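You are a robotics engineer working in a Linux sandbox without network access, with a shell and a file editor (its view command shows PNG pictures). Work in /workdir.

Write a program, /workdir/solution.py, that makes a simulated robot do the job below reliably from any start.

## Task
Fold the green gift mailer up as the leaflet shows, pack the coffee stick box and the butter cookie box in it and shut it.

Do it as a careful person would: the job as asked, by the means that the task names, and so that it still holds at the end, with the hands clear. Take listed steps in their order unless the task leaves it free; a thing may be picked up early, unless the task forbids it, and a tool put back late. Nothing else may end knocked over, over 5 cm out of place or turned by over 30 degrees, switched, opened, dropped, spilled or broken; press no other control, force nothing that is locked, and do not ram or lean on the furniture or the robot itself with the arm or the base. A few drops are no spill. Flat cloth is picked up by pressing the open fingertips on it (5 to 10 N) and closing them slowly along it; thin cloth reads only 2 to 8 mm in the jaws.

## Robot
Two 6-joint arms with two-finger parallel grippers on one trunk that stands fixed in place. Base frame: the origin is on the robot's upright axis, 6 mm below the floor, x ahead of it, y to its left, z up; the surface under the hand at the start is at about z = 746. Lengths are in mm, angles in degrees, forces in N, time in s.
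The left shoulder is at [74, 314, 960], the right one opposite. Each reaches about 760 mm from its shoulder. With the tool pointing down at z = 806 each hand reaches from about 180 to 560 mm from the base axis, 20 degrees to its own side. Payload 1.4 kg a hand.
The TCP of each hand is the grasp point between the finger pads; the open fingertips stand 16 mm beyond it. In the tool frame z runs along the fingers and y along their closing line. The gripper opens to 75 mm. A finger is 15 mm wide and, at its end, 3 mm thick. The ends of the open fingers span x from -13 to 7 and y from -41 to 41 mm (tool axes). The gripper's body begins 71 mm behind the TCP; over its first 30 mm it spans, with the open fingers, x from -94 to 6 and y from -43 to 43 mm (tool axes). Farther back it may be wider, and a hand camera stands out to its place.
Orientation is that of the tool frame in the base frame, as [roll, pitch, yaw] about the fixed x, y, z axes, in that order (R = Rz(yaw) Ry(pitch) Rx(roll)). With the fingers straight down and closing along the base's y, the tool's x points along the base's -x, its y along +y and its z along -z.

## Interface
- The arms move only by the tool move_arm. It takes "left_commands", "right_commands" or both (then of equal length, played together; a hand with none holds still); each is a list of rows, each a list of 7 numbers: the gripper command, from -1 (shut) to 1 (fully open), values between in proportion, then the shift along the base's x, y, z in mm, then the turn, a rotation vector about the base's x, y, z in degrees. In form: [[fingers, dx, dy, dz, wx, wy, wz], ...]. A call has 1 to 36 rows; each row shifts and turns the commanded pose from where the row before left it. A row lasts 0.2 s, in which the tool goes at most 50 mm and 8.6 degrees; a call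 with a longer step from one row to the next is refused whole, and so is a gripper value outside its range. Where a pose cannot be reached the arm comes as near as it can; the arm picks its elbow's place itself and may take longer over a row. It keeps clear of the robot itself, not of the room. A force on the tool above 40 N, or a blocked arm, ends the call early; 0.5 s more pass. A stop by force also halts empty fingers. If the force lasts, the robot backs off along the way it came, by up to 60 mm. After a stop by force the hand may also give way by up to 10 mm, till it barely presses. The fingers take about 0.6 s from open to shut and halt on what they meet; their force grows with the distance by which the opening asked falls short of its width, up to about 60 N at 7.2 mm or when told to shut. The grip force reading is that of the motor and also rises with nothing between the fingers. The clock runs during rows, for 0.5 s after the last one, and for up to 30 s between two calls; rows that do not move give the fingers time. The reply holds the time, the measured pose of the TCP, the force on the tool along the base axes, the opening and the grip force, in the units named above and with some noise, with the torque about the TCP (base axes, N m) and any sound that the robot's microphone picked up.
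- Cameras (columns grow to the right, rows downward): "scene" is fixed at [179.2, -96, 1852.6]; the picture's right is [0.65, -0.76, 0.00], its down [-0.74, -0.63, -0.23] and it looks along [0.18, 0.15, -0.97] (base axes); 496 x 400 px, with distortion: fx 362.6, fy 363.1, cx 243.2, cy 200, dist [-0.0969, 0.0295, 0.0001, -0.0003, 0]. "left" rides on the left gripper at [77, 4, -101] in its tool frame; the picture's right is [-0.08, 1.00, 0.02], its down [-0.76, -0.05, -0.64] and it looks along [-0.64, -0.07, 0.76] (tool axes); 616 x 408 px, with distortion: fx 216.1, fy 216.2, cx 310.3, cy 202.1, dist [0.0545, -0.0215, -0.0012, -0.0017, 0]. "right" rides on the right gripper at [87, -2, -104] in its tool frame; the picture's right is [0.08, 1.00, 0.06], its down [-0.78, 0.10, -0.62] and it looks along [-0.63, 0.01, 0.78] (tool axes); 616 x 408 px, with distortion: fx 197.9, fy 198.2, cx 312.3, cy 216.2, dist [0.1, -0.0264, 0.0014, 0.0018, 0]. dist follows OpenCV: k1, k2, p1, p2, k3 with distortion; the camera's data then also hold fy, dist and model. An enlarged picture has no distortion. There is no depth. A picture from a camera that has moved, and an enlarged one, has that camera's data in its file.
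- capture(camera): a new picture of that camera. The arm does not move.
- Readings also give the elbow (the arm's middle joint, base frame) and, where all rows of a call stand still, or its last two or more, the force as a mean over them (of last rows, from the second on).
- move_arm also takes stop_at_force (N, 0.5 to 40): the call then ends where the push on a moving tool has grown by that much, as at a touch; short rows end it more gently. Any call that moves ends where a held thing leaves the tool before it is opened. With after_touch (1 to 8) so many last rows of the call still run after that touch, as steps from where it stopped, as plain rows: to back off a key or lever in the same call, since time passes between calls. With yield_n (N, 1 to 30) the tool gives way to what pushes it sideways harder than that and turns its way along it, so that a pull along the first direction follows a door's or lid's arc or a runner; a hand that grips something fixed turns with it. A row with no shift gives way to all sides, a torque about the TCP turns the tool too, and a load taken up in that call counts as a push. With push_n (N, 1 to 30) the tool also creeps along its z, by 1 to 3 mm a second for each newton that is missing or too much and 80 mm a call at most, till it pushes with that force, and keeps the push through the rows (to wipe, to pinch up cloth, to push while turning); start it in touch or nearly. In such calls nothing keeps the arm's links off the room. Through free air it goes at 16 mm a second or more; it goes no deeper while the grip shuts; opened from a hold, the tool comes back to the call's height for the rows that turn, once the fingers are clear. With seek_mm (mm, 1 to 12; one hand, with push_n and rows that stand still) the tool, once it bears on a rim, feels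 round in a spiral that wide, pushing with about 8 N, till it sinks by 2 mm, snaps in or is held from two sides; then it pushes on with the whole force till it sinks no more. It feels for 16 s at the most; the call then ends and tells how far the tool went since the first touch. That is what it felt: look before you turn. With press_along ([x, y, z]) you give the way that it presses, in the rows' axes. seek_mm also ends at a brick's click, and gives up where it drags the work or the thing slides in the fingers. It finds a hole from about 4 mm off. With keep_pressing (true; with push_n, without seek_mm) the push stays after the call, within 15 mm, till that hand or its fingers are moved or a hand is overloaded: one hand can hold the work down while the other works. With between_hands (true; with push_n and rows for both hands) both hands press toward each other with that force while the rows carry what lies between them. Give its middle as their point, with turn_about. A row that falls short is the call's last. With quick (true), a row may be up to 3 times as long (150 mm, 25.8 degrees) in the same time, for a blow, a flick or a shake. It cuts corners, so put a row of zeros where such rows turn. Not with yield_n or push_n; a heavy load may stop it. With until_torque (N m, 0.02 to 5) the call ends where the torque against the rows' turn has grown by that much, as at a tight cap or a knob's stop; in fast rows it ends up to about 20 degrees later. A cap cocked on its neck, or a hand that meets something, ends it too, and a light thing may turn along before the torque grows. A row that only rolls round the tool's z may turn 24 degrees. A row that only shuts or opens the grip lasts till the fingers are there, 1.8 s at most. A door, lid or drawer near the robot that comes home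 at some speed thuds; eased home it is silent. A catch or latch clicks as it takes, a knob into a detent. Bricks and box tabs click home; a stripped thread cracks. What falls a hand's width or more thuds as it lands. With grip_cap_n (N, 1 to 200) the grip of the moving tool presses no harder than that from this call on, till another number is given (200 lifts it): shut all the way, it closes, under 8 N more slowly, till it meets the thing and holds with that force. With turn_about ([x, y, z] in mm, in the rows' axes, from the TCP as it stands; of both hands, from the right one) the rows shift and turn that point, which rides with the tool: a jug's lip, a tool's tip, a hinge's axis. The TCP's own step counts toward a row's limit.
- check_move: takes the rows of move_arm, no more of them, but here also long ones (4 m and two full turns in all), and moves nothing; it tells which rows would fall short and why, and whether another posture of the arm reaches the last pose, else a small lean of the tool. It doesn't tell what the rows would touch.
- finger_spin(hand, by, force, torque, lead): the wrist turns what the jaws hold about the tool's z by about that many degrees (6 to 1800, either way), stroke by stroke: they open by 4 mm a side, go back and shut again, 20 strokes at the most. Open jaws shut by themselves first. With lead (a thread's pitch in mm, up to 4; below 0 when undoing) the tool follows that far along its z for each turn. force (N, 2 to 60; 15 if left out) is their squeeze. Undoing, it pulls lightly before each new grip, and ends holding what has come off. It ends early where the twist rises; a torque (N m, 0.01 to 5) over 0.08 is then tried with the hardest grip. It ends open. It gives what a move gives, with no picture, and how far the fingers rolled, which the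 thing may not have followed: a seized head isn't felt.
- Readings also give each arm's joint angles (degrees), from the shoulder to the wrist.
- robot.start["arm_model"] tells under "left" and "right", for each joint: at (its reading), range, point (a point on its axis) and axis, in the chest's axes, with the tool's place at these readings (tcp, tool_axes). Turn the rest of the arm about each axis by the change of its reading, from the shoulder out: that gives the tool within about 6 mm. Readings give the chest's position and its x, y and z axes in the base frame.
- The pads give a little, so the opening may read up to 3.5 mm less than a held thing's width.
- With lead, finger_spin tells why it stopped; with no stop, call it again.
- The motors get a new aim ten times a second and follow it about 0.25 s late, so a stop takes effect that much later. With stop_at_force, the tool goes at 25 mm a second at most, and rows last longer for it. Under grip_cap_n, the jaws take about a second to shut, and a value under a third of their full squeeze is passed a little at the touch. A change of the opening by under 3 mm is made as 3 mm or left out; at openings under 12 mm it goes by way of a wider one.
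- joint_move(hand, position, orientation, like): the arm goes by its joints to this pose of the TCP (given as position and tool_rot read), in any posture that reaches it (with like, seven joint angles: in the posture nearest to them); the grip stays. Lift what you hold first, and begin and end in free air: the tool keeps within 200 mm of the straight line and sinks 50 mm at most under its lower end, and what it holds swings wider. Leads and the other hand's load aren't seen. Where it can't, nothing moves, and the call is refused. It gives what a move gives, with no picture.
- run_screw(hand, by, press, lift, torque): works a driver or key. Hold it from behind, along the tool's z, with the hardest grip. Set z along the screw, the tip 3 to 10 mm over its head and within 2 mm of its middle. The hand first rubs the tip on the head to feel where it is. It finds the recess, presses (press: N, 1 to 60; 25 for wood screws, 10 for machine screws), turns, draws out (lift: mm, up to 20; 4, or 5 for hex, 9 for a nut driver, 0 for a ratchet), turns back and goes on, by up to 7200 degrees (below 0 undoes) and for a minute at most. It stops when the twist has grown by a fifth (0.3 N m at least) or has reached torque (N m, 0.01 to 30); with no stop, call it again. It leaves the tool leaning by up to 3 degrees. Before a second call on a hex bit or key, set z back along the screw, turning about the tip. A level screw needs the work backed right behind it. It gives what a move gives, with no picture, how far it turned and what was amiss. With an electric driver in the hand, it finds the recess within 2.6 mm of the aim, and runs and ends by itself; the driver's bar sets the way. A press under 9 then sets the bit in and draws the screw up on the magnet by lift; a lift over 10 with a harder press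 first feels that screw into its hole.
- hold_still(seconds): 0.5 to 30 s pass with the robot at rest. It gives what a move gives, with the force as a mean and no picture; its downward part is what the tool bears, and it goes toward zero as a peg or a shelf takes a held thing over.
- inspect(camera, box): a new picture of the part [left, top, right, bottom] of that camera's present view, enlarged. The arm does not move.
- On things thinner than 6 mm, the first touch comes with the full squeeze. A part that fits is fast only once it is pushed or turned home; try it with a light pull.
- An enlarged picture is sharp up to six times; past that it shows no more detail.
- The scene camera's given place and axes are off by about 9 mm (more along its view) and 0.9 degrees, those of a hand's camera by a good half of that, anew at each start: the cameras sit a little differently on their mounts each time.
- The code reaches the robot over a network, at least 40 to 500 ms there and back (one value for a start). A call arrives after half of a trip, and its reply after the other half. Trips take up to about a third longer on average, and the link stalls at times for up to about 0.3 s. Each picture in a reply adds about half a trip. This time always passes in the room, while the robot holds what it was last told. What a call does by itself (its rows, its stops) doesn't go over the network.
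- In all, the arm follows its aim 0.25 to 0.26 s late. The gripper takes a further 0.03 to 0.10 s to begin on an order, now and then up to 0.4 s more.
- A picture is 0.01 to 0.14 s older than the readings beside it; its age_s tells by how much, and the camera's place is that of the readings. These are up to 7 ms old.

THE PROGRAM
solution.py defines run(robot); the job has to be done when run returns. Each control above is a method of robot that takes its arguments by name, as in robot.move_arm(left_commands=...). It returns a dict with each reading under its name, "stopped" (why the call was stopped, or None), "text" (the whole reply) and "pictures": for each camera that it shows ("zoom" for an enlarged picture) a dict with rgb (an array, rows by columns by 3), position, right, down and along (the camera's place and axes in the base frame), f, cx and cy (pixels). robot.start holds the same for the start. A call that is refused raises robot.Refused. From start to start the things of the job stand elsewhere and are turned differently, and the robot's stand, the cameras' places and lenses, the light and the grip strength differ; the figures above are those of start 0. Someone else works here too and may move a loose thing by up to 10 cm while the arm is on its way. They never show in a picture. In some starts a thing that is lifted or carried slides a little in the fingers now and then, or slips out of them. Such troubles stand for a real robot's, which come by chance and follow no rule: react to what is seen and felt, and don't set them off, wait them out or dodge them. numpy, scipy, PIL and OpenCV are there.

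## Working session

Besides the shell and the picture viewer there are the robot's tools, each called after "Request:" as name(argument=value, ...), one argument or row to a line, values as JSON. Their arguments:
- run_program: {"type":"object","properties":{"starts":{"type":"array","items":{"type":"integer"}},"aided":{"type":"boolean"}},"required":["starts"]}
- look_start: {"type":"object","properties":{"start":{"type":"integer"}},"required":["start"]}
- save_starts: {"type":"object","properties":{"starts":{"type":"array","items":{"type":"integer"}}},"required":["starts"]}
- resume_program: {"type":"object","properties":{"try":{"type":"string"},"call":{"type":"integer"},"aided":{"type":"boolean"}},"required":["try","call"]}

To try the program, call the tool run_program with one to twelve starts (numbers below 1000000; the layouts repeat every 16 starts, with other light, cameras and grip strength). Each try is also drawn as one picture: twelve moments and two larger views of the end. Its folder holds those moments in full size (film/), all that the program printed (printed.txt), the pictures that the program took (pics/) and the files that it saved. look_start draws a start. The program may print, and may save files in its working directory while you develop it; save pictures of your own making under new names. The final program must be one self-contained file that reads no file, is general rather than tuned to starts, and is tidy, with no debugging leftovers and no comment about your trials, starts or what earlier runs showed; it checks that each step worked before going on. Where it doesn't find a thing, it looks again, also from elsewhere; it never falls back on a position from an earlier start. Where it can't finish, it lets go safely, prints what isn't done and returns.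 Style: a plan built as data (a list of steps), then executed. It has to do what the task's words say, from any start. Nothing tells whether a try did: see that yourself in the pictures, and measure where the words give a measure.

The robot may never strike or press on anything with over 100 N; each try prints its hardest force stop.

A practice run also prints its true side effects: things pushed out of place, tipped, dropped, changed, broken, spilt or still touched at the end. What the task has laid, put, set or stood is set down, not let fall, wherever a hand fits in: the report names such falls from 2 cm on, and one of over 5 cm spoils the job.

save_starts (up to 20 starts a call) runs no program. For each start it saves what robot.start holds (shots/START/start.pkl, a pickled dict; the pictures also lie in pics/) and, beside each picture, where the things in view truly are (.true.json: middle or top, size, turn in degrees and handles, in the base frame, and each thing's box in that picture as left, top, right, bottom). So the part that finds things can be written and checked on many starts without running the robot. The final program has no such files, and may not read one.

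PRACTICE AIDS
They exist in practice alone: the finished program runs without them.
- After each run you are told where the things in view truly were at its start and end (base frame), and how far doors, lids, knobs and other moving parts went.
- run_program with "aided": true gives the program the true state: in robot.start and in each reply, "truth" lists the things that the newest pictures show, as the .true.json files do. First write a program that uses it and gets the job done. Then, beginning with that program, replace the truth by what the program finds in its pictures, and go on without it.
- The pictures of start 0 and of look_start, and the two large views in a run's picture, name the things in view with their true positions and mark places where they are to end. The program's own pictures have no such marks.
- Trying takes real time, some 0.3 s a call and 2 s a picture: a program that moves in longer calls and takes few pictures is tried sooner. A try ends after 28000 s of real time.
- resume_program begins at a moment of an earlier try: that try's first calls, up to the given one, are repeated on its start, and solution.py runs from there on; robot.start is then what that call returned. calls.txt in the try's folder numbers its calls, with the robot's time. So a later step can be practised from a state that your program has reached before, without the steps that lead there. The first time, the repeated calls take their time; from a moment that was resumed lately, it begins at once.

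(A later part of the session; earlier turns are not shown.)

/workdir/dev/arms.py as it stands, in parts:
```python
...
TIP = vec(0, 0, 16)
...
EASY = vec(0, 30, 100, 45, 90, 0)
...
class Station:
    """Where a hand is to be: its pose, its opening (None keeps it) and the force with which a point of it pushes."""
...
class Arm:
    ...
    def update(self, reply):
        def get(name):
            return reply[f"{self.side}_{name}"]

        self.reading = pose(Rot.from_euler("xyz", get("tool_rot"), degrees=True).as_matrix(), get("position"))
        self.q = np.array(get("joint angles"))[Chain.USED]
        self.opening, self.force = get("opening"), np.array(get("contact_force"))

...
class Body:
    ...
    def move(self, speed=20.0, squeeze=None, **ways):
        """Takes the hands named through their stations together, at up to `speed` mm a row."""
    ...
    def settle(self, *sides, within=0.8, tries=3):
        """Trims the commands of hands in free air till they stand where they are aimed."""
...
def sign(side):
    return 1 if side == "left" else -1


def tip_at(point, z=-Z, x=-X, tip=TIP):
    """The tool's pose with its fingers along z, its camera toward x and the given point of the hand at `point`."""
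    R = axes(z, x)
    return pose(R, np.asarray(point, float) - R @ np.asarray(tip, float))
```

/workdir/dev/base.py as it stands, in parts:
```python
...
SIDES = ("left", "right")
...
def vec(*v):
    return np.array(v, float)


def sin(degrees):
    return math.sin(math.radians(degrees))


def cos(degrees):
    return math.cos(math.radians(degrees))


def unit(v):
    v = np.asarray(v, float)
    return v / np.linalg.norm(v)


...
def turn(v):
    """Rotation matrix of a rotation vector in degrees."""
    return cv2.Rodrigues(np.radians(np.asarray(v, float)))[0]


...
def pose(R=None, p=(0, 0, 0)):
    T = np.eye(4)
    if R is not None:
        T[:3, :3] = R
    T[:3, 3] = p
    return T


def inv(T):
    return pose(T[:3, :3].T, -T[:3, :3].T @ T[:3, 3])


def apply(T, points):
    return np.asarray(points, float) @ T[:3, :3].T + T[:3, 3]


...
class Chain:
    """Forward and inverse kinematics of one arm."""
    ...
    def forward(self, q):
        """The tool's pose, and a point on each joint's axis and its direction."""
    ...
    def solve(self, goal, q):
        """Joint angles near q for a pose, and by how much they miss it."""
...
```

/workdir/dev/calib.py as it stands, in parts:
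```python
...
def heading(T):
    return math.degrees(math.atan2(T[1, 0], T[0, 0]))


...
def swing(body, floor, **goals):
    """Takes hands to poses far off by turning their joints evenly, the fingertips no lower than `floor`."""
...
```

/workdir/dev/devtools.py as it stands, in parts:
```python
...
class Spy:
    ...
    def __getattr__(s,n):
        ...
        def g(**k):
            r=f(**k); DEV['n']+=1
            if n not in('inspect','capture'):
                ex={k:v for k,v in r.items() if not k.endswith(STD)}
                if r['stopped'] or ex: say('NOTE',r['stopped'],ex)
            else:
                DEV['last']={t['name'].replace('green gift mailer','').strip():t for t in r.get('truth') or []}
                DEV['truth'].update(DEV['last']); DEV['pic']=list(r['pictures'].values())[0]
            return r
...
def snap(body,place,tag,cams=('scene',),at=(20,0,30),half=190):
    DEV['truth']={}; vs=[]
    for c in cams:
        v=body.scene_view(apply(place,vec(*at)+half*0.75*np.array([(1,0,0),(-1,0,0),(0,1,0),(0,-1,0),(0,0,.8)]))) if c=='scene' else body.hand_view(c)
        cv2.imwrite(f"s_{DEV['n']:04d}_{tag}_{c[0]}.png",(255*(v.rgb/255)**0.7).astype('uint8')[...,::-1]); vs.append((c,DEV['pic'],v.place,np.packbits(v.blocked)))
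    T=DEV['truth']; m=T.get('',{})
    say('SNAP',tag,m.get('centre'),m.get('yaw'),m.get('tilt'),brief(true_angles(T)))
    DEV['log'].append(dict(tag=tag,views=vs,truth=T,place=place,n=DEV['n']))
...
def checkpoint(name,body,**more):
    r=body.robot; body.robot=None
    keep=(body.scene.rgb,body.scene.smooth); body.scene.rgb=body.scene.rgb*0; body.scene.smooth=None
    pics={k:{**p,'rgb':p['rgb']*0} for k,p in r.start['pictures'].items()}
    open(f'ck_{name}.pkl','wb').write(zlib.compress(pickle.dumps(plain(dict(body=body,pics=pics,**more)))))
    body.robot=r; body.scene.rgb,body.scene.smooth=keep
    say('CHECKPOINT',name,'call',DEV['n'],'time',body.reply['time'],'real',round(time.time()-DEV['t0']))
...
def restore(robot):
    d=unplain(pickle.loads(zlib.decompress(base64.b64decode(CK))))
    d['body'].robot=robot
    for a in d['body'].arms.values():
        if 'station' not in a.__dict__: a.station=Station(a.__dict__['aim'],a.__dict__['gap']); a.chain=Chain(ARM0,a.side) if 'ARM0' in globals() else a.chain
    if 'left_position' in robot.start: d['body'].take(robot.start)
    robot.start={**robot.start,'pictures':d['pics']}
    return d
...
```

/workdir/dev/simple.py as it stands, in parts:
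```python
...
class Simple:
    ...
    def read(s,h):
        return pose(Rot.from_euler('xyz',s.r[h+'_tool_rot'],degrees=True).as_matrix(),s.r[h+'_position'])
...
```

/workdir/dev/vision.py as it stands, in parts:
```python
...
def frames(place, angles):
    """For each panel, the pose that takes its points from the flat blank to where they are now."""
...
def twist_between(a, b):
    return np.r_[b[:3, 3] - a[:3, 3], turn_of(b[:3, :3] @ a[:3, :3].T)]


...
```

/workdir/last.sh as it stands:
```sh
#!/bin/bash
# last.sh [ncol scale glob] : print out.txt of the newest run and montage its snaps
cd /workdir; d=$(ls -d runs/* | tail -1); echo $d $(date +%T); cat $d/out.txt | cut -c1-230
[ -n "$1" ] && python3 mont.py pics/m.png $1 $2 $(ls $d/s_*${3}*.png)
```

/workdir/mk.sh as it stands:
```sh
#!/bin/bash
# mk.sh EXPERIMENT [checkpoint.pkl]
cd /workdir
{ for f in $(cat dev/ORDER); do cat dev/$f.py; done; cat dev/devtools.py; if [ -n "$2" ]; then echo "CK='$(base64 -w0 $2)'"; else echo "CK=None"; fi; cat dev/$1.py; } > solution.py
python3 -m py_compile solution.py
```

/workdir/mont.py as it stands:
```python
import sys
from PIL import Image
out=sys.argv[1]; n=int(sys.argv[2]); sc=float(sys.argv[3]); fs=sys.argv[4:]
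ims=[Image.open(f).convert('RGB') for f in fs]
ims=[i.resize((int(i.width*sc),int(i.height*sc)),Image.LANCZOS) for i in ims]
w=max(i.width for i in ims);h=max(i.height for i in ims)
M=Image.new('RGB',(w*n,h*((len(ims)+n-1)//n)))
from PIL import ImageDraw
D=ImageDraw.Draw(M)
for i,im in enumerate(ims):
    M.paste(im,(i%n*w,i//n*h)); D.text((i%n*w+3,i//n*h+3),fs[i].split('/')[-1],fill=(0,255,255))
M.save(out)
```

```bash
cd /workdir
cat > dev/off.py <<'EOF'
import sys,json,pickle
exec(''.join(open(f'/workdir/dev/{m}.py').read() for m in open('/workdir/dev/ORDER').read().split()))
np.set_printoptions(precision=1,suppress=True,linewidth=200)
say=print
def layout(n):
    st=pickle.load(open(f'/workdir/shots/{n}/start.pkl','rb')); T={}
    for c in ('scene','left','right'):
        d=json.load(open(f'/workdir/shots/{n}/pics/000_{c}.true.json'))
        for t in (d if isinstance(d,list) else d.get('things',d)): T[t['name'].replace('green gift mailer','').strip()]=t
    m=T.get('')
    return st,(pose(turn(Z*(m['yaw']+90)),m['centre']) if m else None),T
EOF
cat > /tmp/r1.py <<'EOF'
exec(open('/workdir/dev/off.py').read())
for n in range(16):
    st,P,T=layout(n)
    if P is None: print(n,'none'); continue
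    out=f"{n:2d} {P[:3,3]} h={heading(P):5.0f} "
    for side in SIDES:
        c=Chain(st,side); s=sign(side)
        for name,p in (('wing',(170,s*130,0)),('lid',(170,s*10,0)),('bear',(80,s*134,0)),('flap',(0,s*220,0)),('front',(-117,s*35,0))):
            ok=[l for l in range(-30,51,10) if c.solve(P@tip_at(p,turn(Y*-l)@-Z,-X),EASY)[1]<1]
            out+=f" {name}[{min(ok)},{max(ok)}]" if ok else f" {name}[--]"
        out+=' |'
    print(out)
print(c.low,c.high,c.point,c.axis)
EOF
python3 /tmp/r1.py
```

```text
 0 [480. 100. 747.] h=   12  wing[20,50] lid[30,50] bear[0,50] flap[-20,50] front[-30,50] | wing[50,50] lid[--] bear[30,50] flap[10,50] front[0,50] |
 1 [332. 165. 749.] h=   -8  wing[0,50] lid[0,50] bear[-20,50] flap[-30,50] front[-30,20] | wing[10,50] lid[50,50] bear[-10,50] flap[-30,50] front[-30,50] |
 2 [324.  22. 738.] h=  -19  wing[10,50] lid[10,50] bear[-10,50] flap[-30,50] front[-30,50] | wing[-20,50] lid[0,50] bear[-30,50] flap[-30,50] front[-30,50] |
 3 [380. 197. 740.] h=    7  wing[0,50] lid[0,50] bear[-20,50] flap[-30,50] front[-30,40] | wing[40,50] lid[--] bear[20,50] flap[-10,50] front[0,50] |
 4 [328.  38. 740.] h=    0  wing[0,50] lid[10,50] bear[-20,50] flap[-30,50] front[-30,50] | wing[0,50] lid[20,50] bear[-20,50] flap[-30,50] front[-30,50] |
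 5 [351. 111. 746.] h=   21  wing[-20,50] lid[-10,50] bear[-30,50] flap[-30,30] front[-30,50] | wing[30,50] lid[40,50] bear[10,50] flap[-10,50] front[-20,50] |
 6 [420.  94. 749.] h=    7  wing[10,50] lid[20,50] bear[-10,50] flap[-30,50] front[-30,50] | wing[30,50] lid[50,50] bear[10,50] flap[-10,50] front[-20,50] |
 7 [476. 193. 747.] h=   13  wing[20,50] lid[30,50] bear[0,50] flap[-20,50] front[-30,50] | wing[--] lid[--] bear[40,50] flap[20,50] front[10,50] |
 8 [474. 123. 734.] h=    0  wing[30,50] lid[30,50] bear[10,50] flap[-10,50] front[-30,50] | wing[40,50] lid[--] bear[20,50] flap[0,50] front[0,50] |
 9 [396. -95. 751.] h=  -46  wing[50,50] lid[50,50] bear[30,50] flap[20,50] front[-10,50] | wing[-30,50] lid[-10,50] bear[-30,50] flap[-30,50] front[-30,40] |
10 [347. -35. 750.] h=   13  wing[-10,50] lid[10,50] bear[-30,50] flap[-30,50] front[-30,50] | wing[10,50] lid[20,50] bear[-10,50] flap[-30,50] front[-30,50] |
11 [467. 121. 732.] h=   37  wing[0,50] lid[20,50] bear[-20,50] flap[-30,50] front[-30,50] | wing[--] lid[--] bear[40,50] flap[30,50] front[0,50] |
12 [348. 222. 751.] h=   27  wing[-20,50] lid[-10,50] bear[-30,50] flap[-30,30] front[-30,50] | wing[50,50] lid[--] bear[30,50] flap[10,50] front[0,50] |
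13 [454.  33. 734.] h=  -21  wing[40,50] lid[40,50] bear[20,50] flap[0,50] front[-20,50] | wing[10,50] lid[40,50] bear[-10,50] flap[-30,50] front[-30,50] |
14 [403.  41. 750.] h=   20  wing[0,50] lid[10,50] bear[-20,50] flap[-30,50] front[-30,50] | wing[30,50] lid[40,50] bear[10,50] flap[-10,50] front[-20,50] |
15 [372.  36. 750.] h=   -7  wing[10,50] lid[20,50] bear[-10,50] flap[-30,50] front[-30,50] | wing[10,50] lid[20,50] bear[-10,50] flap[-30,50] front[-30,50] |
[-147.  -87.    3.  -87.    3. -117.] [172. 117. 174.  87. 177. 117.] [[  60.  -300.   -40.9]
 [  76.8 -289.1    0. ]
 [ 149.9 -241.6  249.2]
 [ 361.3 -104.4  239.9]
 [ 393.9  -83.2  165.6]
 [ 360.4 -104.8  130.6]] [[ 0.   0.   1. ]
 [-0.5  0.8  0. ]
 [-0.5  0.8  0. ]
 [-0.5  0.8  0. ]
 [-0.8 -0.5  0. ]
 [-0.  -0.  -1. ]]
```

```bash
cd /workdir && cat > dev/e5.py <<'EOF'
def main(robot):
    d=restore(robot); body=d['body']; place=d['place']
    def S(p,z=-Z,x=-X,tip=TIP,gap=None,F=(0,0,0)): return Station(place@tip_at(p,z,x,tip),gap,place[:3,:3]@vec(*F),tip)
    H=lambda z,F=(0,0,0): S((75,-10,z),z=(0,-.7,-1),gap=0,F=F)
    G={'gap':25,'tip':(0,13.6,16)}
    def N(u,z,tilt,F=(0,0,0)): return S((-54-u,-35,z),(sin(tilt),0,-cos(tilt)),-Y,G['tip'],G['gap'],F)
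    def A(a,r,tilt,f=0,t=0,o=1.5): return N(r*cos(a)+o*sin(a),r*sin(a)-o*cos(a),tilt,F=(f*cos(a)+t*sin(a),0,-f*sin(a)+t*cos(a)))
    def polar():
        p=apply(inv(place)@body.arms['right'].tool,G['tip']); u,z=-54-p[0],p[2]
        say('   polar',math.degrees(math.atan2(z,u)),math.hypot(u,z),p,apply(inv(place)@body.arms['right'].aim,G['tip']),inv(place)[:3,:3]@body.arms['right'].force)
    at=dict(at=(-60,-20,20),half=120)
    def sn(t): snap(body,place,t,('scene',),**at)
    say(N(70,0,12).T[:3,1])
    swing(body,850,left=H(40),right=N(70,40,12))
    body.move(left=[H(5)],right=[N(68,8,12)]); body.settle(*SIDES)
    body.move(5,left=[H(-3),H(-3,(0,0,-15))],right=[N(68,-1.5,12),N(68,-1.5,12,F=(0,0,-2))]); polar()
    body.move(3,left=[H(-3,(0,0,-15)),H(-3,(-8,0,-15))],right=[N(61,-1.5,12,F=(0,0,-2)),N(61,-1.5,12,F=(11,0,-4))]); polar()
    for a,t,f in ((0,12,11),(10,14,11),(20,16,11),(28,18,11),(36,20,11)):
        body.move(3,right=[A(a,61,t,f,1)]); polar(); sn(f'a{a}')
    body.move(5,left=[H(-3,(0,0,-15))],right=[A(33,61,20),A(33,75,20)]); polar(); sn('free')
    G.update(gap=0,tip=(0,-2.2,16))
    body.move(10,right=[N(72,20,45),N(70,3,45)]); body.settle('right'); polar()
    body.move(5,right=[N(56,3,45),A(15,52,45),A(30,50,45),A(45,48,40)]); polar(); sn('45')
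    def arc(a,b): body.move(8,right=[A(c,48,30) for c in np.linspace(a,b,int(abs(b-a)/10)+2)]); polar()
    arc(45,90); sn('90'); arc(90,140); sn('140'); arc(140,175); sn('175')
    body.move(right=[A(176,48,30,0,6)]); polar(); sn('press')
    arc(175,50); sn('free')
    checkpoint('x',body,place=place)
EOF
./mk.sh e5 runs/007_start15/ck_cal.pkl
```

```text
(no output)
```

Request:
resume_program(
  try="007_start15",
  call=76,
  aided=true,
)

```text
start 15: the program ran to its end; ended at 110 s after 18 calls; force stops 0; side effects: gift mailer back is still touched; picture: runs/016_start15/film.png
truly, at the start (base frame, mm): green gift mailer middle [372.0, 36.0, 750.0], turned -97.0 degrees; coffee stick box middle [484.0, 309.0, 758.0], turned -63.0 degrees; green gift mailer inside top [376.0, 35.0, 752.0], turned -97.0 degrees; butter cookie box middle [377.0, -385.0, 758.0], turned -45.0 degrees; green gift mailer right wall top middle [353.0, -118.0, 750.0], turned to 0.0 degrees (shut 90.0, open 0.0); green gift mailer right outer wall middle [357.0, -83.0, 750.0], turned to -0.0 degrees (shut 90.0, open 0.0); green gift mailer right front ear middle [275.0, -62.0, 750.0], turned to -0.0 degrees (shut 90.0, open 0.0); green gift mailer right inner wall middle [349.0, -152.0, 750.0], turned to 0.0 degrees (shut 90.0, open 0.0); green gift mailer right back ear middle [442.0, -83.0, 750.0], turned to 0.0 degrees (shut 90.0, open 0.0); green gift mailer front wall middle [287.0, 46.0, 750.0], turned to 0.0 degrees (shut 90.0, open 0.0); green gift mailer back wall middle [457.0, 25.0, 750.0], turned to -0.0 degrees (shut 90.0, open 0.0); green gift mailer right lid wing middle [528.0, -84.0, 750.0], turned to 0.0 degrees (shut 90.0, open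 0.0); green gift mailer left front ear middle [302.0, 154.0, 750.0], turned to -0.0 degrees (shut 90.0, open 0.0); green gift mailer lid middle [540.0, 15.0, 750.0], turned to -0.0 degrees (shut 90.0, open 0.0); green gift mailer left outer wall middle [386.0, 155.0, 750.0], turned to -0.0 degrees (shut 90.0, open 0.0); green gift mailer left inner wall middle [395.0, 223.0, 750.0], turned to 0.0 degrees (shut 90.0, open 0.0)
truly, at the end (base frame, mm): green gift mailer middle [372.0, 35.0, 750.0], turned -97.0 degrees; coffee stick box middle [484.0, 309.0, 758.0], turned -63.0 degrees; green gift mailer inside top [376.0, 35.0, 752.0], turned -97.0 degrees; butter cookie box middle [377.0, -385.0, 758.0], turned -45.0 degrees; green gift mailer back wall middle [457.0, 25.0, 750.0], turned to 0.1 degrees (shut 90.0, open 0.0); green gift mailer front wall middle [287.0, 46.0, 751.0], turned to 0.8 degrees (shut 90.0, open 0.0); green gift mailer right front ear middle [275.0, -62.0, 751.0], turned to -0.0 degrees (shut 90.0, open 0.0); green gift mailer lid middle [540.0, 15.0, 750.0], turned to 0.0 degrees (shut 90.0, open 0.0); green gift mailer left back ear middle [468.0, 133.0, 750.0], turned to 0.0 degrees (shut 90.0, open 0.0); green gift mailer right back ear middle [442.0, -83.0, 750.0], turned to 0.0 degrees (shut 90.0, open 0.0); green gift mailer left outer wall middle [386.0, 155.0, 751.0], turned to 0.4 degrees (shut 90.0, open 0.0); green gift mailer left lid wing middle [552.0, 115.0, 750.0], turned to 0.0 degrees (shut 90.0, open 0.0); green gift mailer right lid wing middle [528.0, -84.0, 750.0], turned to 0.0 degrees (shut 90.0, open 0.0); green gift mailer right outer wall middle [357.0, -84.0, 751.0], turned to 0.4 degrees (shut 90.0, open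 0.0); green gift mailer left front ear middle [301.0, 154.0, 751.0], turned to -0.0 degrees (shut 90.0, open 0.0); green gift mailer left wall top middle [390.0, 189.0, 751.0], turned to -0.0 degrees (shut 90.0, open 0.0)
truly, parts that move: green gift mailer right wall top turns from 90 (shut) to 0 (open) degrees: 0 at the start, 0 to 0 on the way, -0 at the end; green gift mailer right outer wall turns from 90 (shut) to 0 (open) degrees: -0 at the start, -0 to 0.9 on the way, 0.4 at the end; green gift mailer right front ear turns from 90 (shut) to 0 (open) degrees: -0 at the start, -0 to -0 on the way, -0 at the end; green gift mailer right inner wall turns from 90 (shut) to 0 (open) degrees: 0 at the start, 0 to 0 on the way, 0 at the end; green gift mailer right back ear turns from 90 (shut) to 0 (open) degrees: 0 at the start, 0 to 0 on the way, 0 at the end; green gift mailer front wall turns from 90 (shut) to 0 (open) degrees: 0 at the start, 0 to 2.4 on the way, 0.8 at the end; green gift mailer back wall turns from 90 (shut) to 0 (open) degrees: -0 at the start, -0 to 5.2 on the way, 0.1 at the end; green gift mailer right lid wing turns from 90 (shut) to 0 (open) degrees: 0 at the start, 0 to 0 on the way, 0 at the end
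```

```bash
cd /workdir && ./last.sh 4 0.4 | sed 's/ back=.*//'
```

```text
runs/016_start15 14:38:07
[0] [-1.   0.1 -0.2]
[4]    polar -1.27 68.43 [-122.4  -35.6   -1.5] [-122.   -35.    -1.5] [ 0.3 -0.4  4.2]
[5]    polar -1.84 57.93 [-111.9  -34.    -1.9] [-115.   -35.    -1.5] [-11.2  -2.8   5.3]
[6]    polar -0.56 57.53 [-111.5  -34.    -0.6] [-115.   -35.    -1.5] [-10.7  -1.8  -0.5]
[7] SNAP a0 [372.0, 36.0, 751.0] -97.0 0 front=-0
[8]    polar 2.19 57.54 [-111.5  -34.1    2.2] [-114.3  -35.     9.1] [-9.6 -0.3  0. ]
[9] SNAP a10 [372.0, 36.0, 751.0] -97.0 1 front=-0
[10]    polar 9.93 57.99 [-111.1  -34.2   10. ] [-111.8  -35.    19.5] [-9.5 -0.3 -0.6]
[11] SNAP a20 [372.0, 35.0, 753.0] -97.0 3 front=1
[12]    polar 12.62 58.53 [-111.1  -34.3   12.8] [-108.6  -35.    27.3] [-9.   1.6 -0.3]
[13] SNAP a28 [372.0, 35.0, 754.0] -97.0 4 front=2
[14]    polar 16.71 59.5 [-111.   -34.4   17.1] [-104.2  -35.    34.6] [-8.1  0.2 -0.4]
[15] SNAP a36 [372.0, 35.0, 755.0] -97.0 5 front=2
[16]    polar 28.6 72.74 [-117.9  -37.2   34.8] [-117.7  -35.    39.6] [ 0.4 -2.2 -1.1]
[17] SNAP free [372.0, 35.0, 750.0] -97.0 0 front=1
[18] NOTE None {'right hand out of reach, approached as far as the arm can': "row 4 (row 4: the arm would meet the robot's body; short by 4.0 mm and 2.0 degrees)"}
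[18] Traceback (most recent call last):
  File "solution.py", line 822, in run
    try: main(Spy(robot))
         ~~~~^^^^^^^^^^^^
  File "solution.py", line 852, in main
    body.move(10,right=[N(72,20,45),N(70,3,45)]); body.settle('right'); polar()
    ~~~~~~~~~^^^^^^^^^^^^^^^^^^^^^^^^^^^^^^^^^^^
  File "solution.py", line 530, in move
    self.play({side: path[1:] for side, path in paths.items()}, **({"grip_cap_n": squeeze} if squeeze else {}))
    ~~~~~~~~~^^^^^^^^^^^^^^^^^^^^^^^^^^^^^^^^^^^^^^^^^^^^^^^^^^^^^^^^^^^^^^^^^^^^^^^^^^^^^^^^^^^^^^^^^^^^^^^^^^
  File "solution.py", line 514, in play
    raise Trouble(f"a move ended early: {reply['stopped'] or short[0]}")
<run_path>.Trouble: a move ended early: right hand out of reach, approached as far as the arm can

[18] END real 26
```

```bash
cd /workdir && ls runs/016_start15/film; cat > dev/e7.py <<'EOF'
def main(robot):
    d=restore(robot); body=d['body']; place=d['place']
    arm=body.arms['right']; first=True
    for cam,name in ((-Y,'-Y'),(-X,'-X')):
      for y in (0,-100,-200,100):
        for tilt,lean in ((0,0),(15,0),(30,0),(45,0),(15,35),(30,35)):
            up=unit(Z-X*math.tan(math.radians(tilt))-Y*math.tan(math.radians(lean)))
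            Ts=[arm.sent]+[tip_at((x,y,755),-up,cam) for x in range(440,99,-10)]
            rows=[[-1.0,*twist_between(a,b).tolist()] for a,b in zip(Ts,Ts[1:])]
            r=robot._r.check_move(right_commands=rows)
            if first: say(r); first=False
            import re
            m=re.search(r'row (\d+)[^;]*',r['text'])
            k=int(m.group(1)) if m else 35
            q,miss=arm.chain.solve(Ts[k],EASY); _,pts,_=arm.chain.forward(q)
            say(name,y,tilt,lean,'x',450-10*k,m.group(0)[:60] if m else '', 'miss',round(miss),pts[3].round(),pts[4].round(),apply(Ts[k],(86,0,-103)).round())
EOF
./mk.sh e7 runs/007_start15/ck_cal.pkl
```

```text
00_88s.png
01_88s.png
02_94s.png
03_94s.png
04_100s.png
05_100s.png
06_105s.png
07_105s.png
08_110s.png
09_110s.png
10_110s.png
11_110s.png
```

Request:
resume_program(
  try="007_start15",
  call=76,
  aided=true,
)

```text
start 15: the program ran to its end; ended at 92 s after 48 calls; force stops 0; side effects: none; picture: runs/017_start15/film.png
truly, at the start (base frame, mm): green gift mailer middle [372.0, 36.0, 750.0], turned -97.0 degrees; coffee stick box middle [484.0, 309.0, 758.0], turned -63.0 degrees; green gift mailer inside top [376.0, 35.0, 752.0], turned -97.0 degrees; butter cookie box middle [377.0, -385.0, 758.0], turned -45.0 degrees; green gift mailer right wall top middle [353.0, -118.0, 750.0], turned to 0.0 degrees (shut 90.0, open 0.0); green gift mailer right outer wall middle [357.0, -83.0, 750.0], turned to -0.0 degrees (shut 90.0, open 0.0); green gift mailer right front ear middle [275.0, -62.0, 750.0], turned to -0.0 degrees (shut 90.0, open 0.0); green gift mailer right inner wall middle [349.0, -152.0, 750.0], turned to 0.0 degrees (shut 90.0, open 0.0); green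 gift mailer right back ear middle [442.0, -83.0, 750.0], turned to 0.0 degrees (shut 90.0, open 0.0); green gift mailer front wall middle [287.0, 46.0, 750.0], turned to 0.0 degrees (shut 90.0, open 0.0); green gift mailer back wall middle [457.0, 25.0, 750.0], turned to -0.0 degrees (shut 90.0, open 0.0); green gift mailer right lid wing middle [528.0, -84.0, 750.0], turned to 0.0 degrees (shut 90.0, open 0.0); green gift mailer left front ear middle [302.0, 154.0, 750.0], turned to -0.0 degrees (shut 90.0, open 0.0); green gift mailer lid middle [540.0, 15.0, 750.0], turned to -0.0 degrees (shut 90.0, open 0.0); green gift mailer left outer wall middle [386.0, 155.0, 750.0], turned to -0.0 degrees (shut 90.0, open 0.0); green gift mailer left inner wall middle [395.0, 223.0, 750.0], turned to 0.0 degrees (shut 90.0, open 0.0)
truly, at the end (base frame, mm): green gift mailer middle [372.0, 36.0, 750.0], turned -97.0 degrees; coffee stick box middle [484.0, 309.0, 758.0], turned -63.0 degrees; green gift mailer inside top [376.0, 35.0, 752.0], turned -97.0 degrees; butter cookie box middle [377.0, -385.0, 758.0], turned -45.0 degrees; red station plug middle [383.0, -509.0, 754.0], turned 80.0 degrees; yellow station plug middle [377.0, -543.0, 754.0], turned 80.0 degrees; purple station plug middle [370.0, -578.0, 754.0], turned 80.0 degrees; green gift mailer left inner wall middle [395.0, 223.0, 750.0], turned to 0.0 degrees (shut 90.0, open 0.0); green station plug middle [542.0, 410.0, 755.0], turned -99.0 degrees; green gift mailer left wall top middle [391.0, 189.0, 750.0], turned to 0.0 degrees (shut 90.0, open 0.0); green gift mailer left front ear middle [302.0, 154.0, 750.0], turned to -0.0 degrees (shut 90.0, open 0.0); green gift mailer left outer wall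 middle [386.0, 155.0, 750.0], turned to -0.0 degrees (shut 90.0, open 0.0); green gift mailer right inner wall middle [349.0, -152.0, 750.0], turned to 0.0 degrees (shut 90.0, open 0.0); blue station plug middle [608.0, 444.0, 755.0], turned -134.0 degrees; green gift mailer right wall top middle [353.0, -118.0, 750.0], turned to 0.0 degrees (shut 90.0, open 0.0)
truly, parts that move: green gift mailer right wall top turns from 90 (shut) to 0 (open) degrees: 0 at the start, 0 to 0 on the way, 0 at the end; green gift mailer right outer wall turns from 90 (shut) to 0 (open) degrees: -0 at the start, -0 to -0 on the way, -0 at the end; green gift mailer right front ear turns from 90 (shut) to 0 (open) degrees: -0 at the start, -0 to -0 on the way, -0 at the end; green gift mailer right inner wall turns from 90 (shut) to 0 (open) degrees: 0 at the start, 0 to 0 on the way, 0 at the end; green gift mailer right back ear turns from 90 (shut) to 0 (open) degrees: 0 at the start, 0 to 0 on the way, 0 at the end; green gift mailer front wall turns from 90 (shut) to 0 (open) degrees: 0 at the start, 0 to 0 on the way, 0 at the end; green gift mailer back wall turns from 90 (shut) to 0 (open) degrees: -0 at the start, -0 to -0 on the way, -0 at the end; green gift mailer right lid wing turns from 90 (shut) to 0 (open) degrees: 0 at the start, 0 to 0 on the way, 0 at the end
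```

```bash
cd /workdir && head -c 900 runs/017*/out.txt; echo; ./last.sh | tail -n +3
```

```text
[0] {'stopped': None, 'text': "right hand would fall short: row 23, 24, 25, 26, 27, 28, 29, 30, 31, 32, 33, 34, 35 (row 23: the arm would meet the robot's body; short by 8.0 mm and 0.0 degrees; no clear posture reaches the last pose from here)", 'right hand would fall short': "row 23, 24, 25, 26, 27, 28, 29, 30, 31, 32, 33, 34, 35 (row 23: the arm would meet the robot's body; short by 8.0 mm and 0.0 degrees; no clear posture reaches the last pose from here)", 'truth': [{'name': 'green gift mailer', 'centre': [372.0, 36.0, 750.0], 'size': [176.0, 108.0, 3.0], 'yaw': -97.0, 'tilt': 0, 'foot_top_z': [749.0, 752.0]}, {'name': 'coffee stick box', 'centre': [484.0, 309.0, 758.0], 'size': [125.0, 46.0, 19.0], 'yaw': -63.0, 'tilt': 0, 'foot_top_z': [749.0, 768.0]}, {'name': 'green gift mailer inside', 'top': [376.0, 35.0, 752.0], 'size': [132.0, 81.0], 'yaw': -97.0}, {'name': 'butter cookie box'
[0] -Y 0 0 0 x 220 row 23, 24, 25, 26, 27, 28, 29, 30, 31, 32, 33, 34, 35 (row  miss 0 [ 220.   44. 1011.] [237.  80. 937.] [220. -86. 874.]
[0] -Y 0 15 0 x 240 row 21, 22, 23, 24, 25, 26, 27, 28, 29, 30, 31, 32, 33, 34,  miss 0 [ 190.   37. 1005.] [207.  81. 935.] [209. -86. 870.]
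[0] -Y 0 30 0 x 250 row 20, 21, 22, 23, 24, 25, 26, 27, 28, 29, 30, 31, 32, 33,  miss 0 [156.  33. 986.] [170.  82. 919.] [190. -86. 858.]
[0] -Y 0 45 0 x 300 row 15, 16, 17, 18, 19, 20, 21, 22, 23, 24, 25, 26, 27, 28,  miss 0 [164.  23. 955.] [183.  80. 896.] [216. -86. 839.]
[0] -Y 0 15 35 x 250 row 20, 21, 22, 23, 24, 25, 26, 27, 28, 29, 30, 31, 32, 33,  miss 0 [ 182. -103.  984.] [221. -39. 948.] [ 237. -138.  804.]
[0] -Y 0 30 35 x 270 row 18, 19, 20, 21, 22, 23, 24, 25, 26, 27, 28, 29, 30, 31,  miss 0 [ 159. -101.  965.] [194. -30. 936.] [ 241. -135.  805.]
[0] -Y -100 0 0 x 220 row 23, 24, 25, 26, 27, 28, 29, 30, 31, 32, 33, 34, 35 (row  miss 0 [ 220.  -56. 1011.] [242. -23. 937.] [ 220. -186.  874.]
[0] -Y -100 15 0 x 240 row 21, 22, 23, 24, 25, 26, 27, 28, 29, 30, 31, 32, 33, 34,  miss 0 [ 188.  -64. 1004.] [212. -22. 936.] [ 209. -186.  870.]
[0] -Y -100 30 0 x 250 row 20, 21, 22, 23, 24, 25, 26, 27, 28, 29, 30, 31, 32, 33,  miss 0 [153. -71. 985.] [173. -20. 921.] [ 190. -186.  858.]
[0] -Y -100 45 0 x 300 row 15, 16, 17, 18, 19, 20, 21, 22, 23, 24, 25, 26, 27, 28,  miss 0 [159. -82. 952.] [186. -23. 899.] [ 216. -186.  839.]
[0] -Y -100 15 35 x 250 row 20, 21, 22, 23, 24, 25, 26, 27, 28, 29, 30, 31, 32, 33,  miss 0 [ 174. -194.  986.] [ 229. -143.  947.] [ 237. -238.  804.]
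[0] -Y -100 30 35 x 270 row 18, 19, 20, 21, 22, 23, 24, 25, 26, 27, 28, 29, 30, 31,  miss 0 [ 149. -195.  965.] [ 200. -135.  936.] [ 241. -235.  805.]
[0] -Y -200 0 0 x 220 row 23, 24, 25, 26, 27, 28, 29, 30, 31, 32, 33, 34, 35 (row  miss 0 [ 220. -156. 1011.] [ 249. -130.  937.] [ 220. -286.  874.]
[0] -Y -200 15 0 x 240 row 21, 22, 23, 24, 25, 26, 27, 28, 29, 30, 31, 32, 33, 34,  miss 0 [ 184. -166. 1004.] [ 219. -127.  938.] [ 209. -286.  870.]
[0] -Y -200 30 0 x 250 row 20, 21, 22, 23, 24, 25, 26, 27, 28, 29, 30, 31, 32, 33,  miss 0 [ 146. -175.  983.] [ 180. -125.  925.] [ 190. -286.  858.]
[0] -Y -200 45 0 x 300 row 15, 16, 17, 18, 19, 20, 21, 22, 23, 24, 25, 26, 27, 28,  miss 0 [ 148. -187.  947.] [ 192. -129.  905.] [ 216. -286.  839.]
[0] -Y -200 15 35 x 250 row 20, 21, 22, 23, 24, 25, 26, 27, 28, 29, 30, 31, 32, 33,  miss 0 [ 177. -272.  993.] [ 240. -257.  940.] [ 237. -338.  804.]
[0] -Y -200 30 35 x 280 row 17, 18, 19, 20, 21, 22, 23, 24, 25, 26, 27, 28, 29, 30,  miss 34 [ 163. -266.  972.] [ 238. -241.  942.] [ 251. -335.  805.]
[0] -Y 100 0 0 x 440 row 1, 2, 3, 4, 5, 6, 7, 8, 23, 24, 25, 26, 27, 28, 29, 30,  miss 44 [ 405.  103. 1008.] [432. 135. 936.] [440.  14. 874.]
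[0] -Y 100 15 0 x 440 row 1, 2, 21, 22, 23, 24, 25, 26, 27, 28, 29, 30, 31, 32, 33 miss 7 [ 380.  127. 1003.] [411. 168. 937.] [409.  14. 870.]
[0] -Y 100 30 0 x 250 row 20, 21, 22, 23, 24, 25, 26, 27, 28, 29, 30, 31, 32, 33,  miss 0 [157. 135. 986.] [167. 182. 918.] [190.  14. 858.]
[0] -Y 100 45 0 x 300 row 15, 16, 17, 18, 19, 20, 21, 22, 23, 24, 25, 26, 27, 28,  miss 0 [167. 127. 956.] [180. 181. 893.] [216.  14. 839.]
[0] -Y 100 15 35 x 250 row 20, 21, 22, 23, 24, 25, 26, 27, 28, 29, 30, 31, 32, 33,  miss 0 [187.  -6. 984.] [217.  63. 948.] [237. -38. 804.]
[0] -Y 100 30 35 x 270 row 18, 19, 20, 21, 22, 23, 24, 25, 26, 27, 28, 29, 30, 31,  miss 0 [165.  -2. 966.] [191.  71. 935.] [241. -35. 805.]
[0] -X 0 0 0 x 160 row 29, 30, 31, 32, 33, 34, 35 (row 29: the arm would meet t miss 0 [ 204.   -0. 1011.] [221.  36. 937.] [ 74.   0. 874.]
[0] -X 0 15 0 x 280 row 17, 18, 19, 20, 21, 22, 23, 24, 25, 26, 27, 28, 29, 30,  miss 0 [ 269.   -9. 1016.] [298.  32. 949.] [166.   0. 848.]
[0] -X 0 30 0 x 310 row 14, 15, 16, 17, 18, 19, 20, 21, 22, 23, 24, 25, 26, 27,  miss 0 [ 245.  -19. 1005.] [278.  31. 947.] [176.   0. 815.]
[0] -X 0 45 0 x 330 row 12, 13, 14, 15, 16, 17, 18, 19, 20, 21, 22, 23, 24, 25,  miss 0 [216. -29. 981.] [250.  31. 933.] [185.   0. 778.]
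[0] -X 0 15 35 x 290 row 16, 17, 18, 19, 20, 21, 22, 23, 24, 25, 26, 27, 28, 29,  miss 0 [ 263. -133.  971.] [319. -86. 930.] [180. -56. 835.]
[0] -X 0 30 35 x 310 row 14, 15, 16, 17, 18, 19, 20, 21, 22, 23, 24, 25, 26, 27,  miss 0 [ 235. -139.  960.] [293. -85. 932.] [181. -41. 813.]
[0] -X -100 0 0 x 160 row 29, 30, 31, 32, 33, 34, 35 (row 29: the arm would meet t miss 0 [ 204. -100. 1011.] [227. -68. 937.] [  74. -100.  874.]
[0] -X -100 15 0 x 280 row 17, 18, 19, 20, 21, 22, 23, 24, 25, 26, 27, 28, 29, 30,  miss 0 [ 265. -110. 1015.] [304. -74. 950.] [ 166. -100.  848.]
[0] -X -100 30 0 x 310 row 14, 15, 16, 17, 18, 19, 20, 21, 22, 23, 24, 25, 26, 27,  miss 0 [ 237. -120. 1003.] [283. -74. 950.] [ 176. -100.  815.]
[0] -X -100 45 0 x 320 row 13, 14, 15, 16, 17, 18, 19, 20, 21, 22, 23, 24, 25, 26,  miss 0 [ 197. -131.  978.] [243. -74. 936.] [ 175. -100.  778.]
[0] -X -100 15 35 x 290 row 16, 17, 18, 19, 20, 21, 22, 23, 24, 25, 26, 27, 28, 29,  miss 0 [ 263. -220.  975.] [ 327. -195.  926.] [ 180. -156.  835.]
[0] -X -100 30 35 x 310 row 14, 15, 16, 17, 18, 19, 20, 21, 22, 23, 24, 25, 26, 27,  miss 0 [ 229. -224.  963.] [ 300. -193.  930.] [ 181. -141.  813.]
[0] -X -200 0 0 x 180 row 27, 28, 29, 30, 31, 32, 33, 34, 35 (row 27: the arm woul miss 0 [ 224. -200. 1011.] [ 258. -179.  937.] [  94. -200.  874.]
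[0] -X -200 15 0 x 280 row 17, 18, 19, 20, 21, 22, 23, 24, 25, 26, 27, 28, 29, 30,  miss 0 [ 259. -207. 1014.] [ 310. -184.  952.] [ 166. -200.  848.]
[0] -X -200 30 0 x 310 row 14, 15, 16, 17, 18, 19, 20, 21, 22, 23, 24, 25, 26, 27,  miss 0 [ 227. -215. 1001.] [ 288. -184.  953.] [ 176. -200.  815.]
[0] -X -200 45 0 x 330 row 12, 13, 14, 15, 16, 17, 18, 19, 20, 21, 22, 23, 24, 25,  miss 0 [ 190. -224.  971.] [ 258. -185.  941.] [ 185. -200.  778.]
[0] -X -200 15 35 x 290 row 16, 17, 18, 19, 20, 21, 22, 23, 24, 25, 26, 27, 28, 29,  miss 0 [ 276. -307.  980.] [ 332. -309.  918.] [ 180. -256.  835.]
[0] -X -200 30 35 x 310 row 14, 15, 16, 17, 18, 19, 20, 21, 22, 23, 24, 25, 26, 27,  miss 0 [ 236. -304.  970.] [ 306. -306.  925.] [ 181. -241.  813.]
[0] -X 100 0 0 x 440 row 1, 2, 3, 4, 5, 6, 7, 29, 30, 31, 32, 33, 34, 35 (row 1:  miss 43 [ 446.   64. 1008.] [477.  93. 936.] [354. 100. 874.]
[0] -X 100 15 0 x 280 row 17, 18, 19, 20, 21, 22, 23, 24, 25, 26, 27, 28, 29, 30,  miss 0 [ 271.   92. 1016.] [294. 134. 947.] [166. 100. 848.]
[0] -X 100 30 0 x 310 row 14, 15, 16, 17, 18, 19, 20, 21, 22, 23, 24, 25, 26, 27,  miss 0 [ 249.   84. 1007.] [274. 134. 945.] [176. 100. 815.]
[0] -X 100 45 0 x 330 row 12, 13, 14, 15, 16, 17, 18, 19, 20, 21, 22, 23, 24, 25,  miss 0 [221.  75. 984.] [247. 134. 929.] [185. 100. 778.]
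[0] -X 100 15 35 x 290 row 16, 17, 18, 19, 20, 21, 22, 23, 24, 25, 26, 27, 28, 29,  miss 0 [267. -41. 969.] [314.  18. 932.] [180.  44. 835.]
[0] -X 100 30 35 x 310 row 14, 15, 16, 17, 18, 19, 20, 21, 22, 23, 24, 25, 26, 27,  miss 0 [243. -46. 960.] [289.  18. 932.] [181.  59. 813.]
[0] END real 10
```

View /workdir/runs/016_start15/film.png

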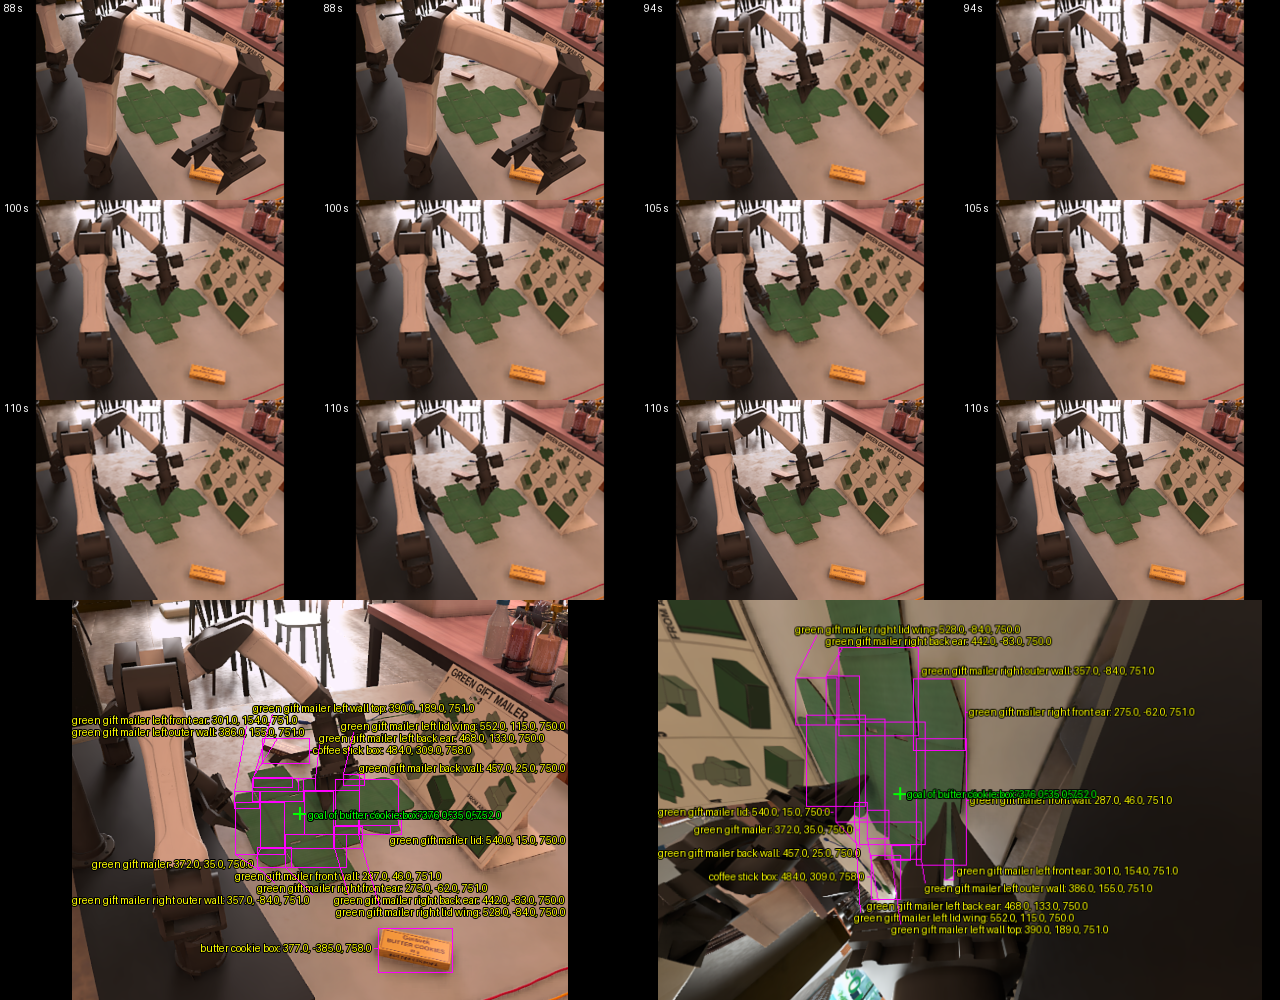

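```bash
cd /workdir
cat > dev/e5.py <<'EOF'
def main(robot):
    d=restore(robot); body=d['body']; place=d['place']
    def S(p,z=-Z,x=-X,tip=TIP,gap=None,F=(0,0,0)): return Station(place@tip_at(p,z,x,tip),gap,place[:3,:3]@vec(*F),tip)
    H=lambda z,F=(0,0,0): S((-25,40,z),z=(.6,-.4,-1),gap=0,F=F,tip=(6,0,16))
    gap=25; tip=vec(6,-13.6,16)
    def polar():
        a=body.arms['right']
        say('   at',apply(inv(place)@a.tool,tip),apply(inv(place)@a.aim,tip),inv(place)[:3,:3]@a.force,a.opening,a.q.round())
    at=dict(at=(100,-20,30),half=190)
    def sn(t): snap(body,place,t,('scene',),**at)
    lean=15
    def zdir(tilt): return turn(X*tilt)@vec(sin(lean),0,-cos(lean))
    def N(u,z,tilt,F=(0,0,0)): return S((172,-76.5-u,z),zdir(tilt),-X,tip,gap,F)
    def A(a,r,tilt,f=0,t=0,o=1.5): return N(r*cos(a)+o*sin(a),r*sin(a)-o*cos(a),tilt,F=(-.3*f,f*cos(a)+t*sin(a),-f*sin(a)+t*cos(a)))
    swing(body,850,left=H(40),right=N(60,40,10))
    body.move(left=[H(5)],right=[N(59,8,10)]); body.settle(*SIDES)
    body.move(5,left=[H(-3),H(-3,(0,0,-15))],right=[N(59,-1.5,10),N(59,-1.5,10,F=(0,0,-2))]); polar()
    body.move(3,left=[H(-3,(0,0,-15)),H(-3,(1.5,-5,-15))],right=[N(52,-1.5,10,F=(0,0,-2)),N(52,-1.5,10,F=(-1.8,6,-3))]); polar()
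    body.move(4,right=[A(a,52,10,6,1.5) for a in (0,10,20,30,38)]); polar(); sn('pry')
    body.move(8,left=[H(-3,(0,0,-15))],right=[A(36,52,10),A(30,66,10)]); polar(); sn('free')
    body.move(12,right=[N(62,25,50),N(60,3,50)]); body.settle('right'); polar()
    body.move(4,right=[N(42,3,50),A(15,38,50),A(38,34,50)]); polar(); sn('under')
    def W(back,lid,wing,gap=0):
        T=frames(place,{'back':back,'lid':lid,'right wing':wing})['right wing']
        return Station(T@tip_at((172,-76.5-34,0),(sin(lean),cos(lean),0),-X,(6,0,16)),gap)
    body.move(4,squeeze=40,right=[W(0,0,40,6),W(0,0,40),W(0,0,40),W(0,0,40)]); polar(); sn('pinch')
    for b,l,w in ((20,-10,55),(40,-25,65),(65,-45,70),(90,-65,70),(120,-90,70),(145,-110,70),(170,-130,70)):
        body.move(6,right=[W(b,l,w)]); polar(); sn(f'b{b}')
    body.move(8,right=[W(145,-110,70),W(120,-90,70),W(90,-65,70)]); body.move(right=[W(90,-65,70,40)])
    T=body.arms['right'].aim; body.move(right=[Station(T@pose(p=(0,0,-60)))]); sn('free')
    checkpoint('x',body,place=place)
EOF
./mk.sh e5 runs/007_start15/ck_cal.pkl
```

```text
(no output)
```

Request:
resume_program(
  try="007_start15",
  call=76,
  aided=true,
)

```text
start 15: the program ran to its end; ended at 97 s after 6 calls; force stops 0; side effects: gift mailer is still touched; picture: runs/018_start15/film.png
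truly, at the start (base frame, mm): green gift mailer middle [372.0, 36.0, 750.0], turned -97.0 degrees; coffee stick box middle [484.0, 309.0, 758.0], turned -63.0 degrees; green gift mailer inside top [376.0, 35.0, 752.0], turned -97.0 degrees; butter cookie box middle [377.0, -385.0, 758.0], turned -45.0 degrees; green gift mailer right wall top middle [353.0, -118.0, 750.0], turned to 0.0 degrees (shut 90.0, open 0.0); green gift mailer right outer wall middle [357.0, -83.0, 750.0], turned to -0.0 degrees (shut 90.0, open 0.0); green gift mailer right front ear middle [275.0, -62.0, 750.0], turned to -0.0 degrees (shut 90.0, open 0.0); green gift mailer right inner wall middle [349.0, -152.0, 750.0], turned to 0.0 degrees (shut 90.0, open 0.0); green gift mailer right back ear middle [442.0, -83.0, 750.0], turned to 0.0 degrees (shut 90.0, open 0.0); green gift mailer front wall middle [287.0, 46.0, 750.0], turned to 0.0 degrees (shut 90.0, open 0.0); green gift mailer back wall middle [457.0, 25.0, 750.0], turned to -0.0 degrees (shut 90.0, open 0.0); green gift mailer right lid wing middle [528.0, -84.0, 750.0], turned to 0.0 degrees (shut 90.0, open 0.0); green gift mailer left front ear middle [302.0, 154.0, 750.0], turned to -0.0 degrees (shut 90.0, open 0.0); green gift mailer lid middle [540.0, 15.0, 750.0], turned to -0.0 degrees (shut 90.0, open 0.0); green gift mailer left outer wall middle [386.0, 155.0, 750.0], turned to -0.0 degrees (shut 90.0, open 0.0); green gift mailer left inner wall middle [395.0, 223.0, 750.0], turned to 0.0 degrees (shut 90.0, open 0.0)
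truly, at the end (base frame, mm): green gift mailer middle [373.0, 35.0, 750.0], turned -97.0 degrees; coffee stick box middle [484.0, 309.0, 758.0], turned -63.0 degrees; green gift mailer inside top [377.0, 35.0, 752.0], turned -97.0 degrees; butter cookie box middle [377.0, -385.0, 758.0], turned -45.0 degrees; green gift mailer right lid wing middle [529.0, -85.0, 750.0], turned to 0.0 degrees (shut 90.0, open 0.0); green gift mailer front wall middle [288.0, 45.0, 750.0], turned to 0.0 degrees (shut 90.0, open 0.0); green gift mailer left outer wall middle [387.0, 154.0, 750.0], turned to 0.0 degrees (shut 90.0, open 0.0); green gift mailer left front ear middle [302.0, 153.0, 750.0], turned to 0.0 degrees (shut 90.0, open 0.0); green gift mailer right back ear middle [443.0, -83.0, 750.0], turned to 0.0 degrees (shut 90.0, open 0.0); green gift mailer left wall top middle [391.0, 189.0, 750.0], turned to -0.0 degrees (shut 90.0, open 0.0); green gift mailer back wall middle [458.0, 25.0, 750.0], turned to -0.0 degrees (shut 90.0, open 0.0); green gift mailer lid middle [541.0, 15.0, 750.0], turned to 0.0 degrees (shut 90.0, open 0.0); green gift mailer left back ear middle [469.0, 133.0, 750.0], turned to 0.0 degrees (shut 90.0, open 0.0); green gift mailer left inner wall middle [396.0, 223.0, 750.0], turned to -0.0 degrees (shut 90.0, open 0.0); green gift mailer tuck flap middle [620.0, 5.0, 750.0], turned to -0.0 degrees (shut 90.0, open 0.0); green gift mailer right front ear middle [276.0, -63.0, 750.0], turned to 0.0 degrees (shut 90.0, open 0.0)
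truly, parts that move: green gift mailer right wall top turns from 90 (shut) to 0 (open) degrees: 0 at the start, 0 to 0 on the way, 0 at the end; green gift mailer right outer wall turns from 90 (shut) to 0 (open) degrees: -0 at the start, -0 to -0 on the way, -0 at the end; green gift mailer right front ear turns from 90 (shut) to 0 (open) degrees: -0 at the start, -0 to -0 on the way, 0 at the end; green gift mailer right inner wall turns from 90 (shut) to 0 (open) degrees: 0 at the start, 0 to 0 on the way, 0 at the end; green gift mailer right back ear turns from 90 (shut) to 0 (open) degrees: 0 at the start, 0 to 0 on the way, 0 at the end; green gift mailer front wall turns from 90 (shut) to 0 (open) degrees: 0 at the start, 0 to 0 on the way, 0 at the end; green gift mailer back wall turns from 90 (shut) to 0 (open) degrees: -0 at the start, -0 to -0 on the way, -0 at the end; green gift mailer right lid wing turns from 90 (shut) to 0 (open) degrees: 0 at the start, 0 to 0 on the way, 0 at the end
```

```bash
cd /workdir && ./last.sh 4 0.4 | sed 's/ [LR]\(fe\|be\|outer\|top\|inner\)=-\?0//g'
```

```text
runs/018_start15 14:43:36
[6] NOTE None {'left hand out of reach, approached as far as the arm can': "row 6 (row 6: the arm would meet the robot's body; short by 7.0 mm and 1.0 degrees)"}
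[6] Traceback (most recent call last):
  File "solution.py", line 822, in run
    try: main(Spy(robot))
         ~~~~^^^^^^^^^^^^
  File "solution.py", line 847, in main
    body.move(5,left=[H(-3),H(-3,(0,0,-15))],right=[N(59,-1.5,10),N(59,-1.5,10,F=(0,0,-2))]); polar()
    ~~~~~~~~~^^^^^^^^^^^^^^^^^^^^^^^^^^^^^^^^^^^^^^^^^^^^^^^^^^^^^^^^^^^^^^^^^^^^^^^^^^^^^^^
  File "solution.py", line 530, in move
    self.play({side: path[1:] for side, path in paths.items()}, **({"grip_cap_n": squeeze} if squeeze else {}))
    ~~~~~~~~~^^^^^^^^^^^^^^^^^^^^^^^^^^^^^^^^^^^^^^^^^^^^^^^^^^^^^^^^^^^^^^^^^^^^^^^^^^^^^^^^^^^^^^^^^^^^^^^^^^
  File "solution.py", line 514, in play
    raise Trouble(f"a move ended early: {reply['stopped'] or short[0]}")
<run_path>.Trouble: a move ended early: left hand out of reach, approached as far as the arm can

[6] END real 6ls: cannot access 'runs/018_start15/s_**.png': No such file or directory
Traceback (most recent call last):
  File "/workdir/mont.py", line 6, in <module>
    w=max(i.width for i in ims);h=max(i.height for i in ims)
ValueError: max() iterable argument is empty
```

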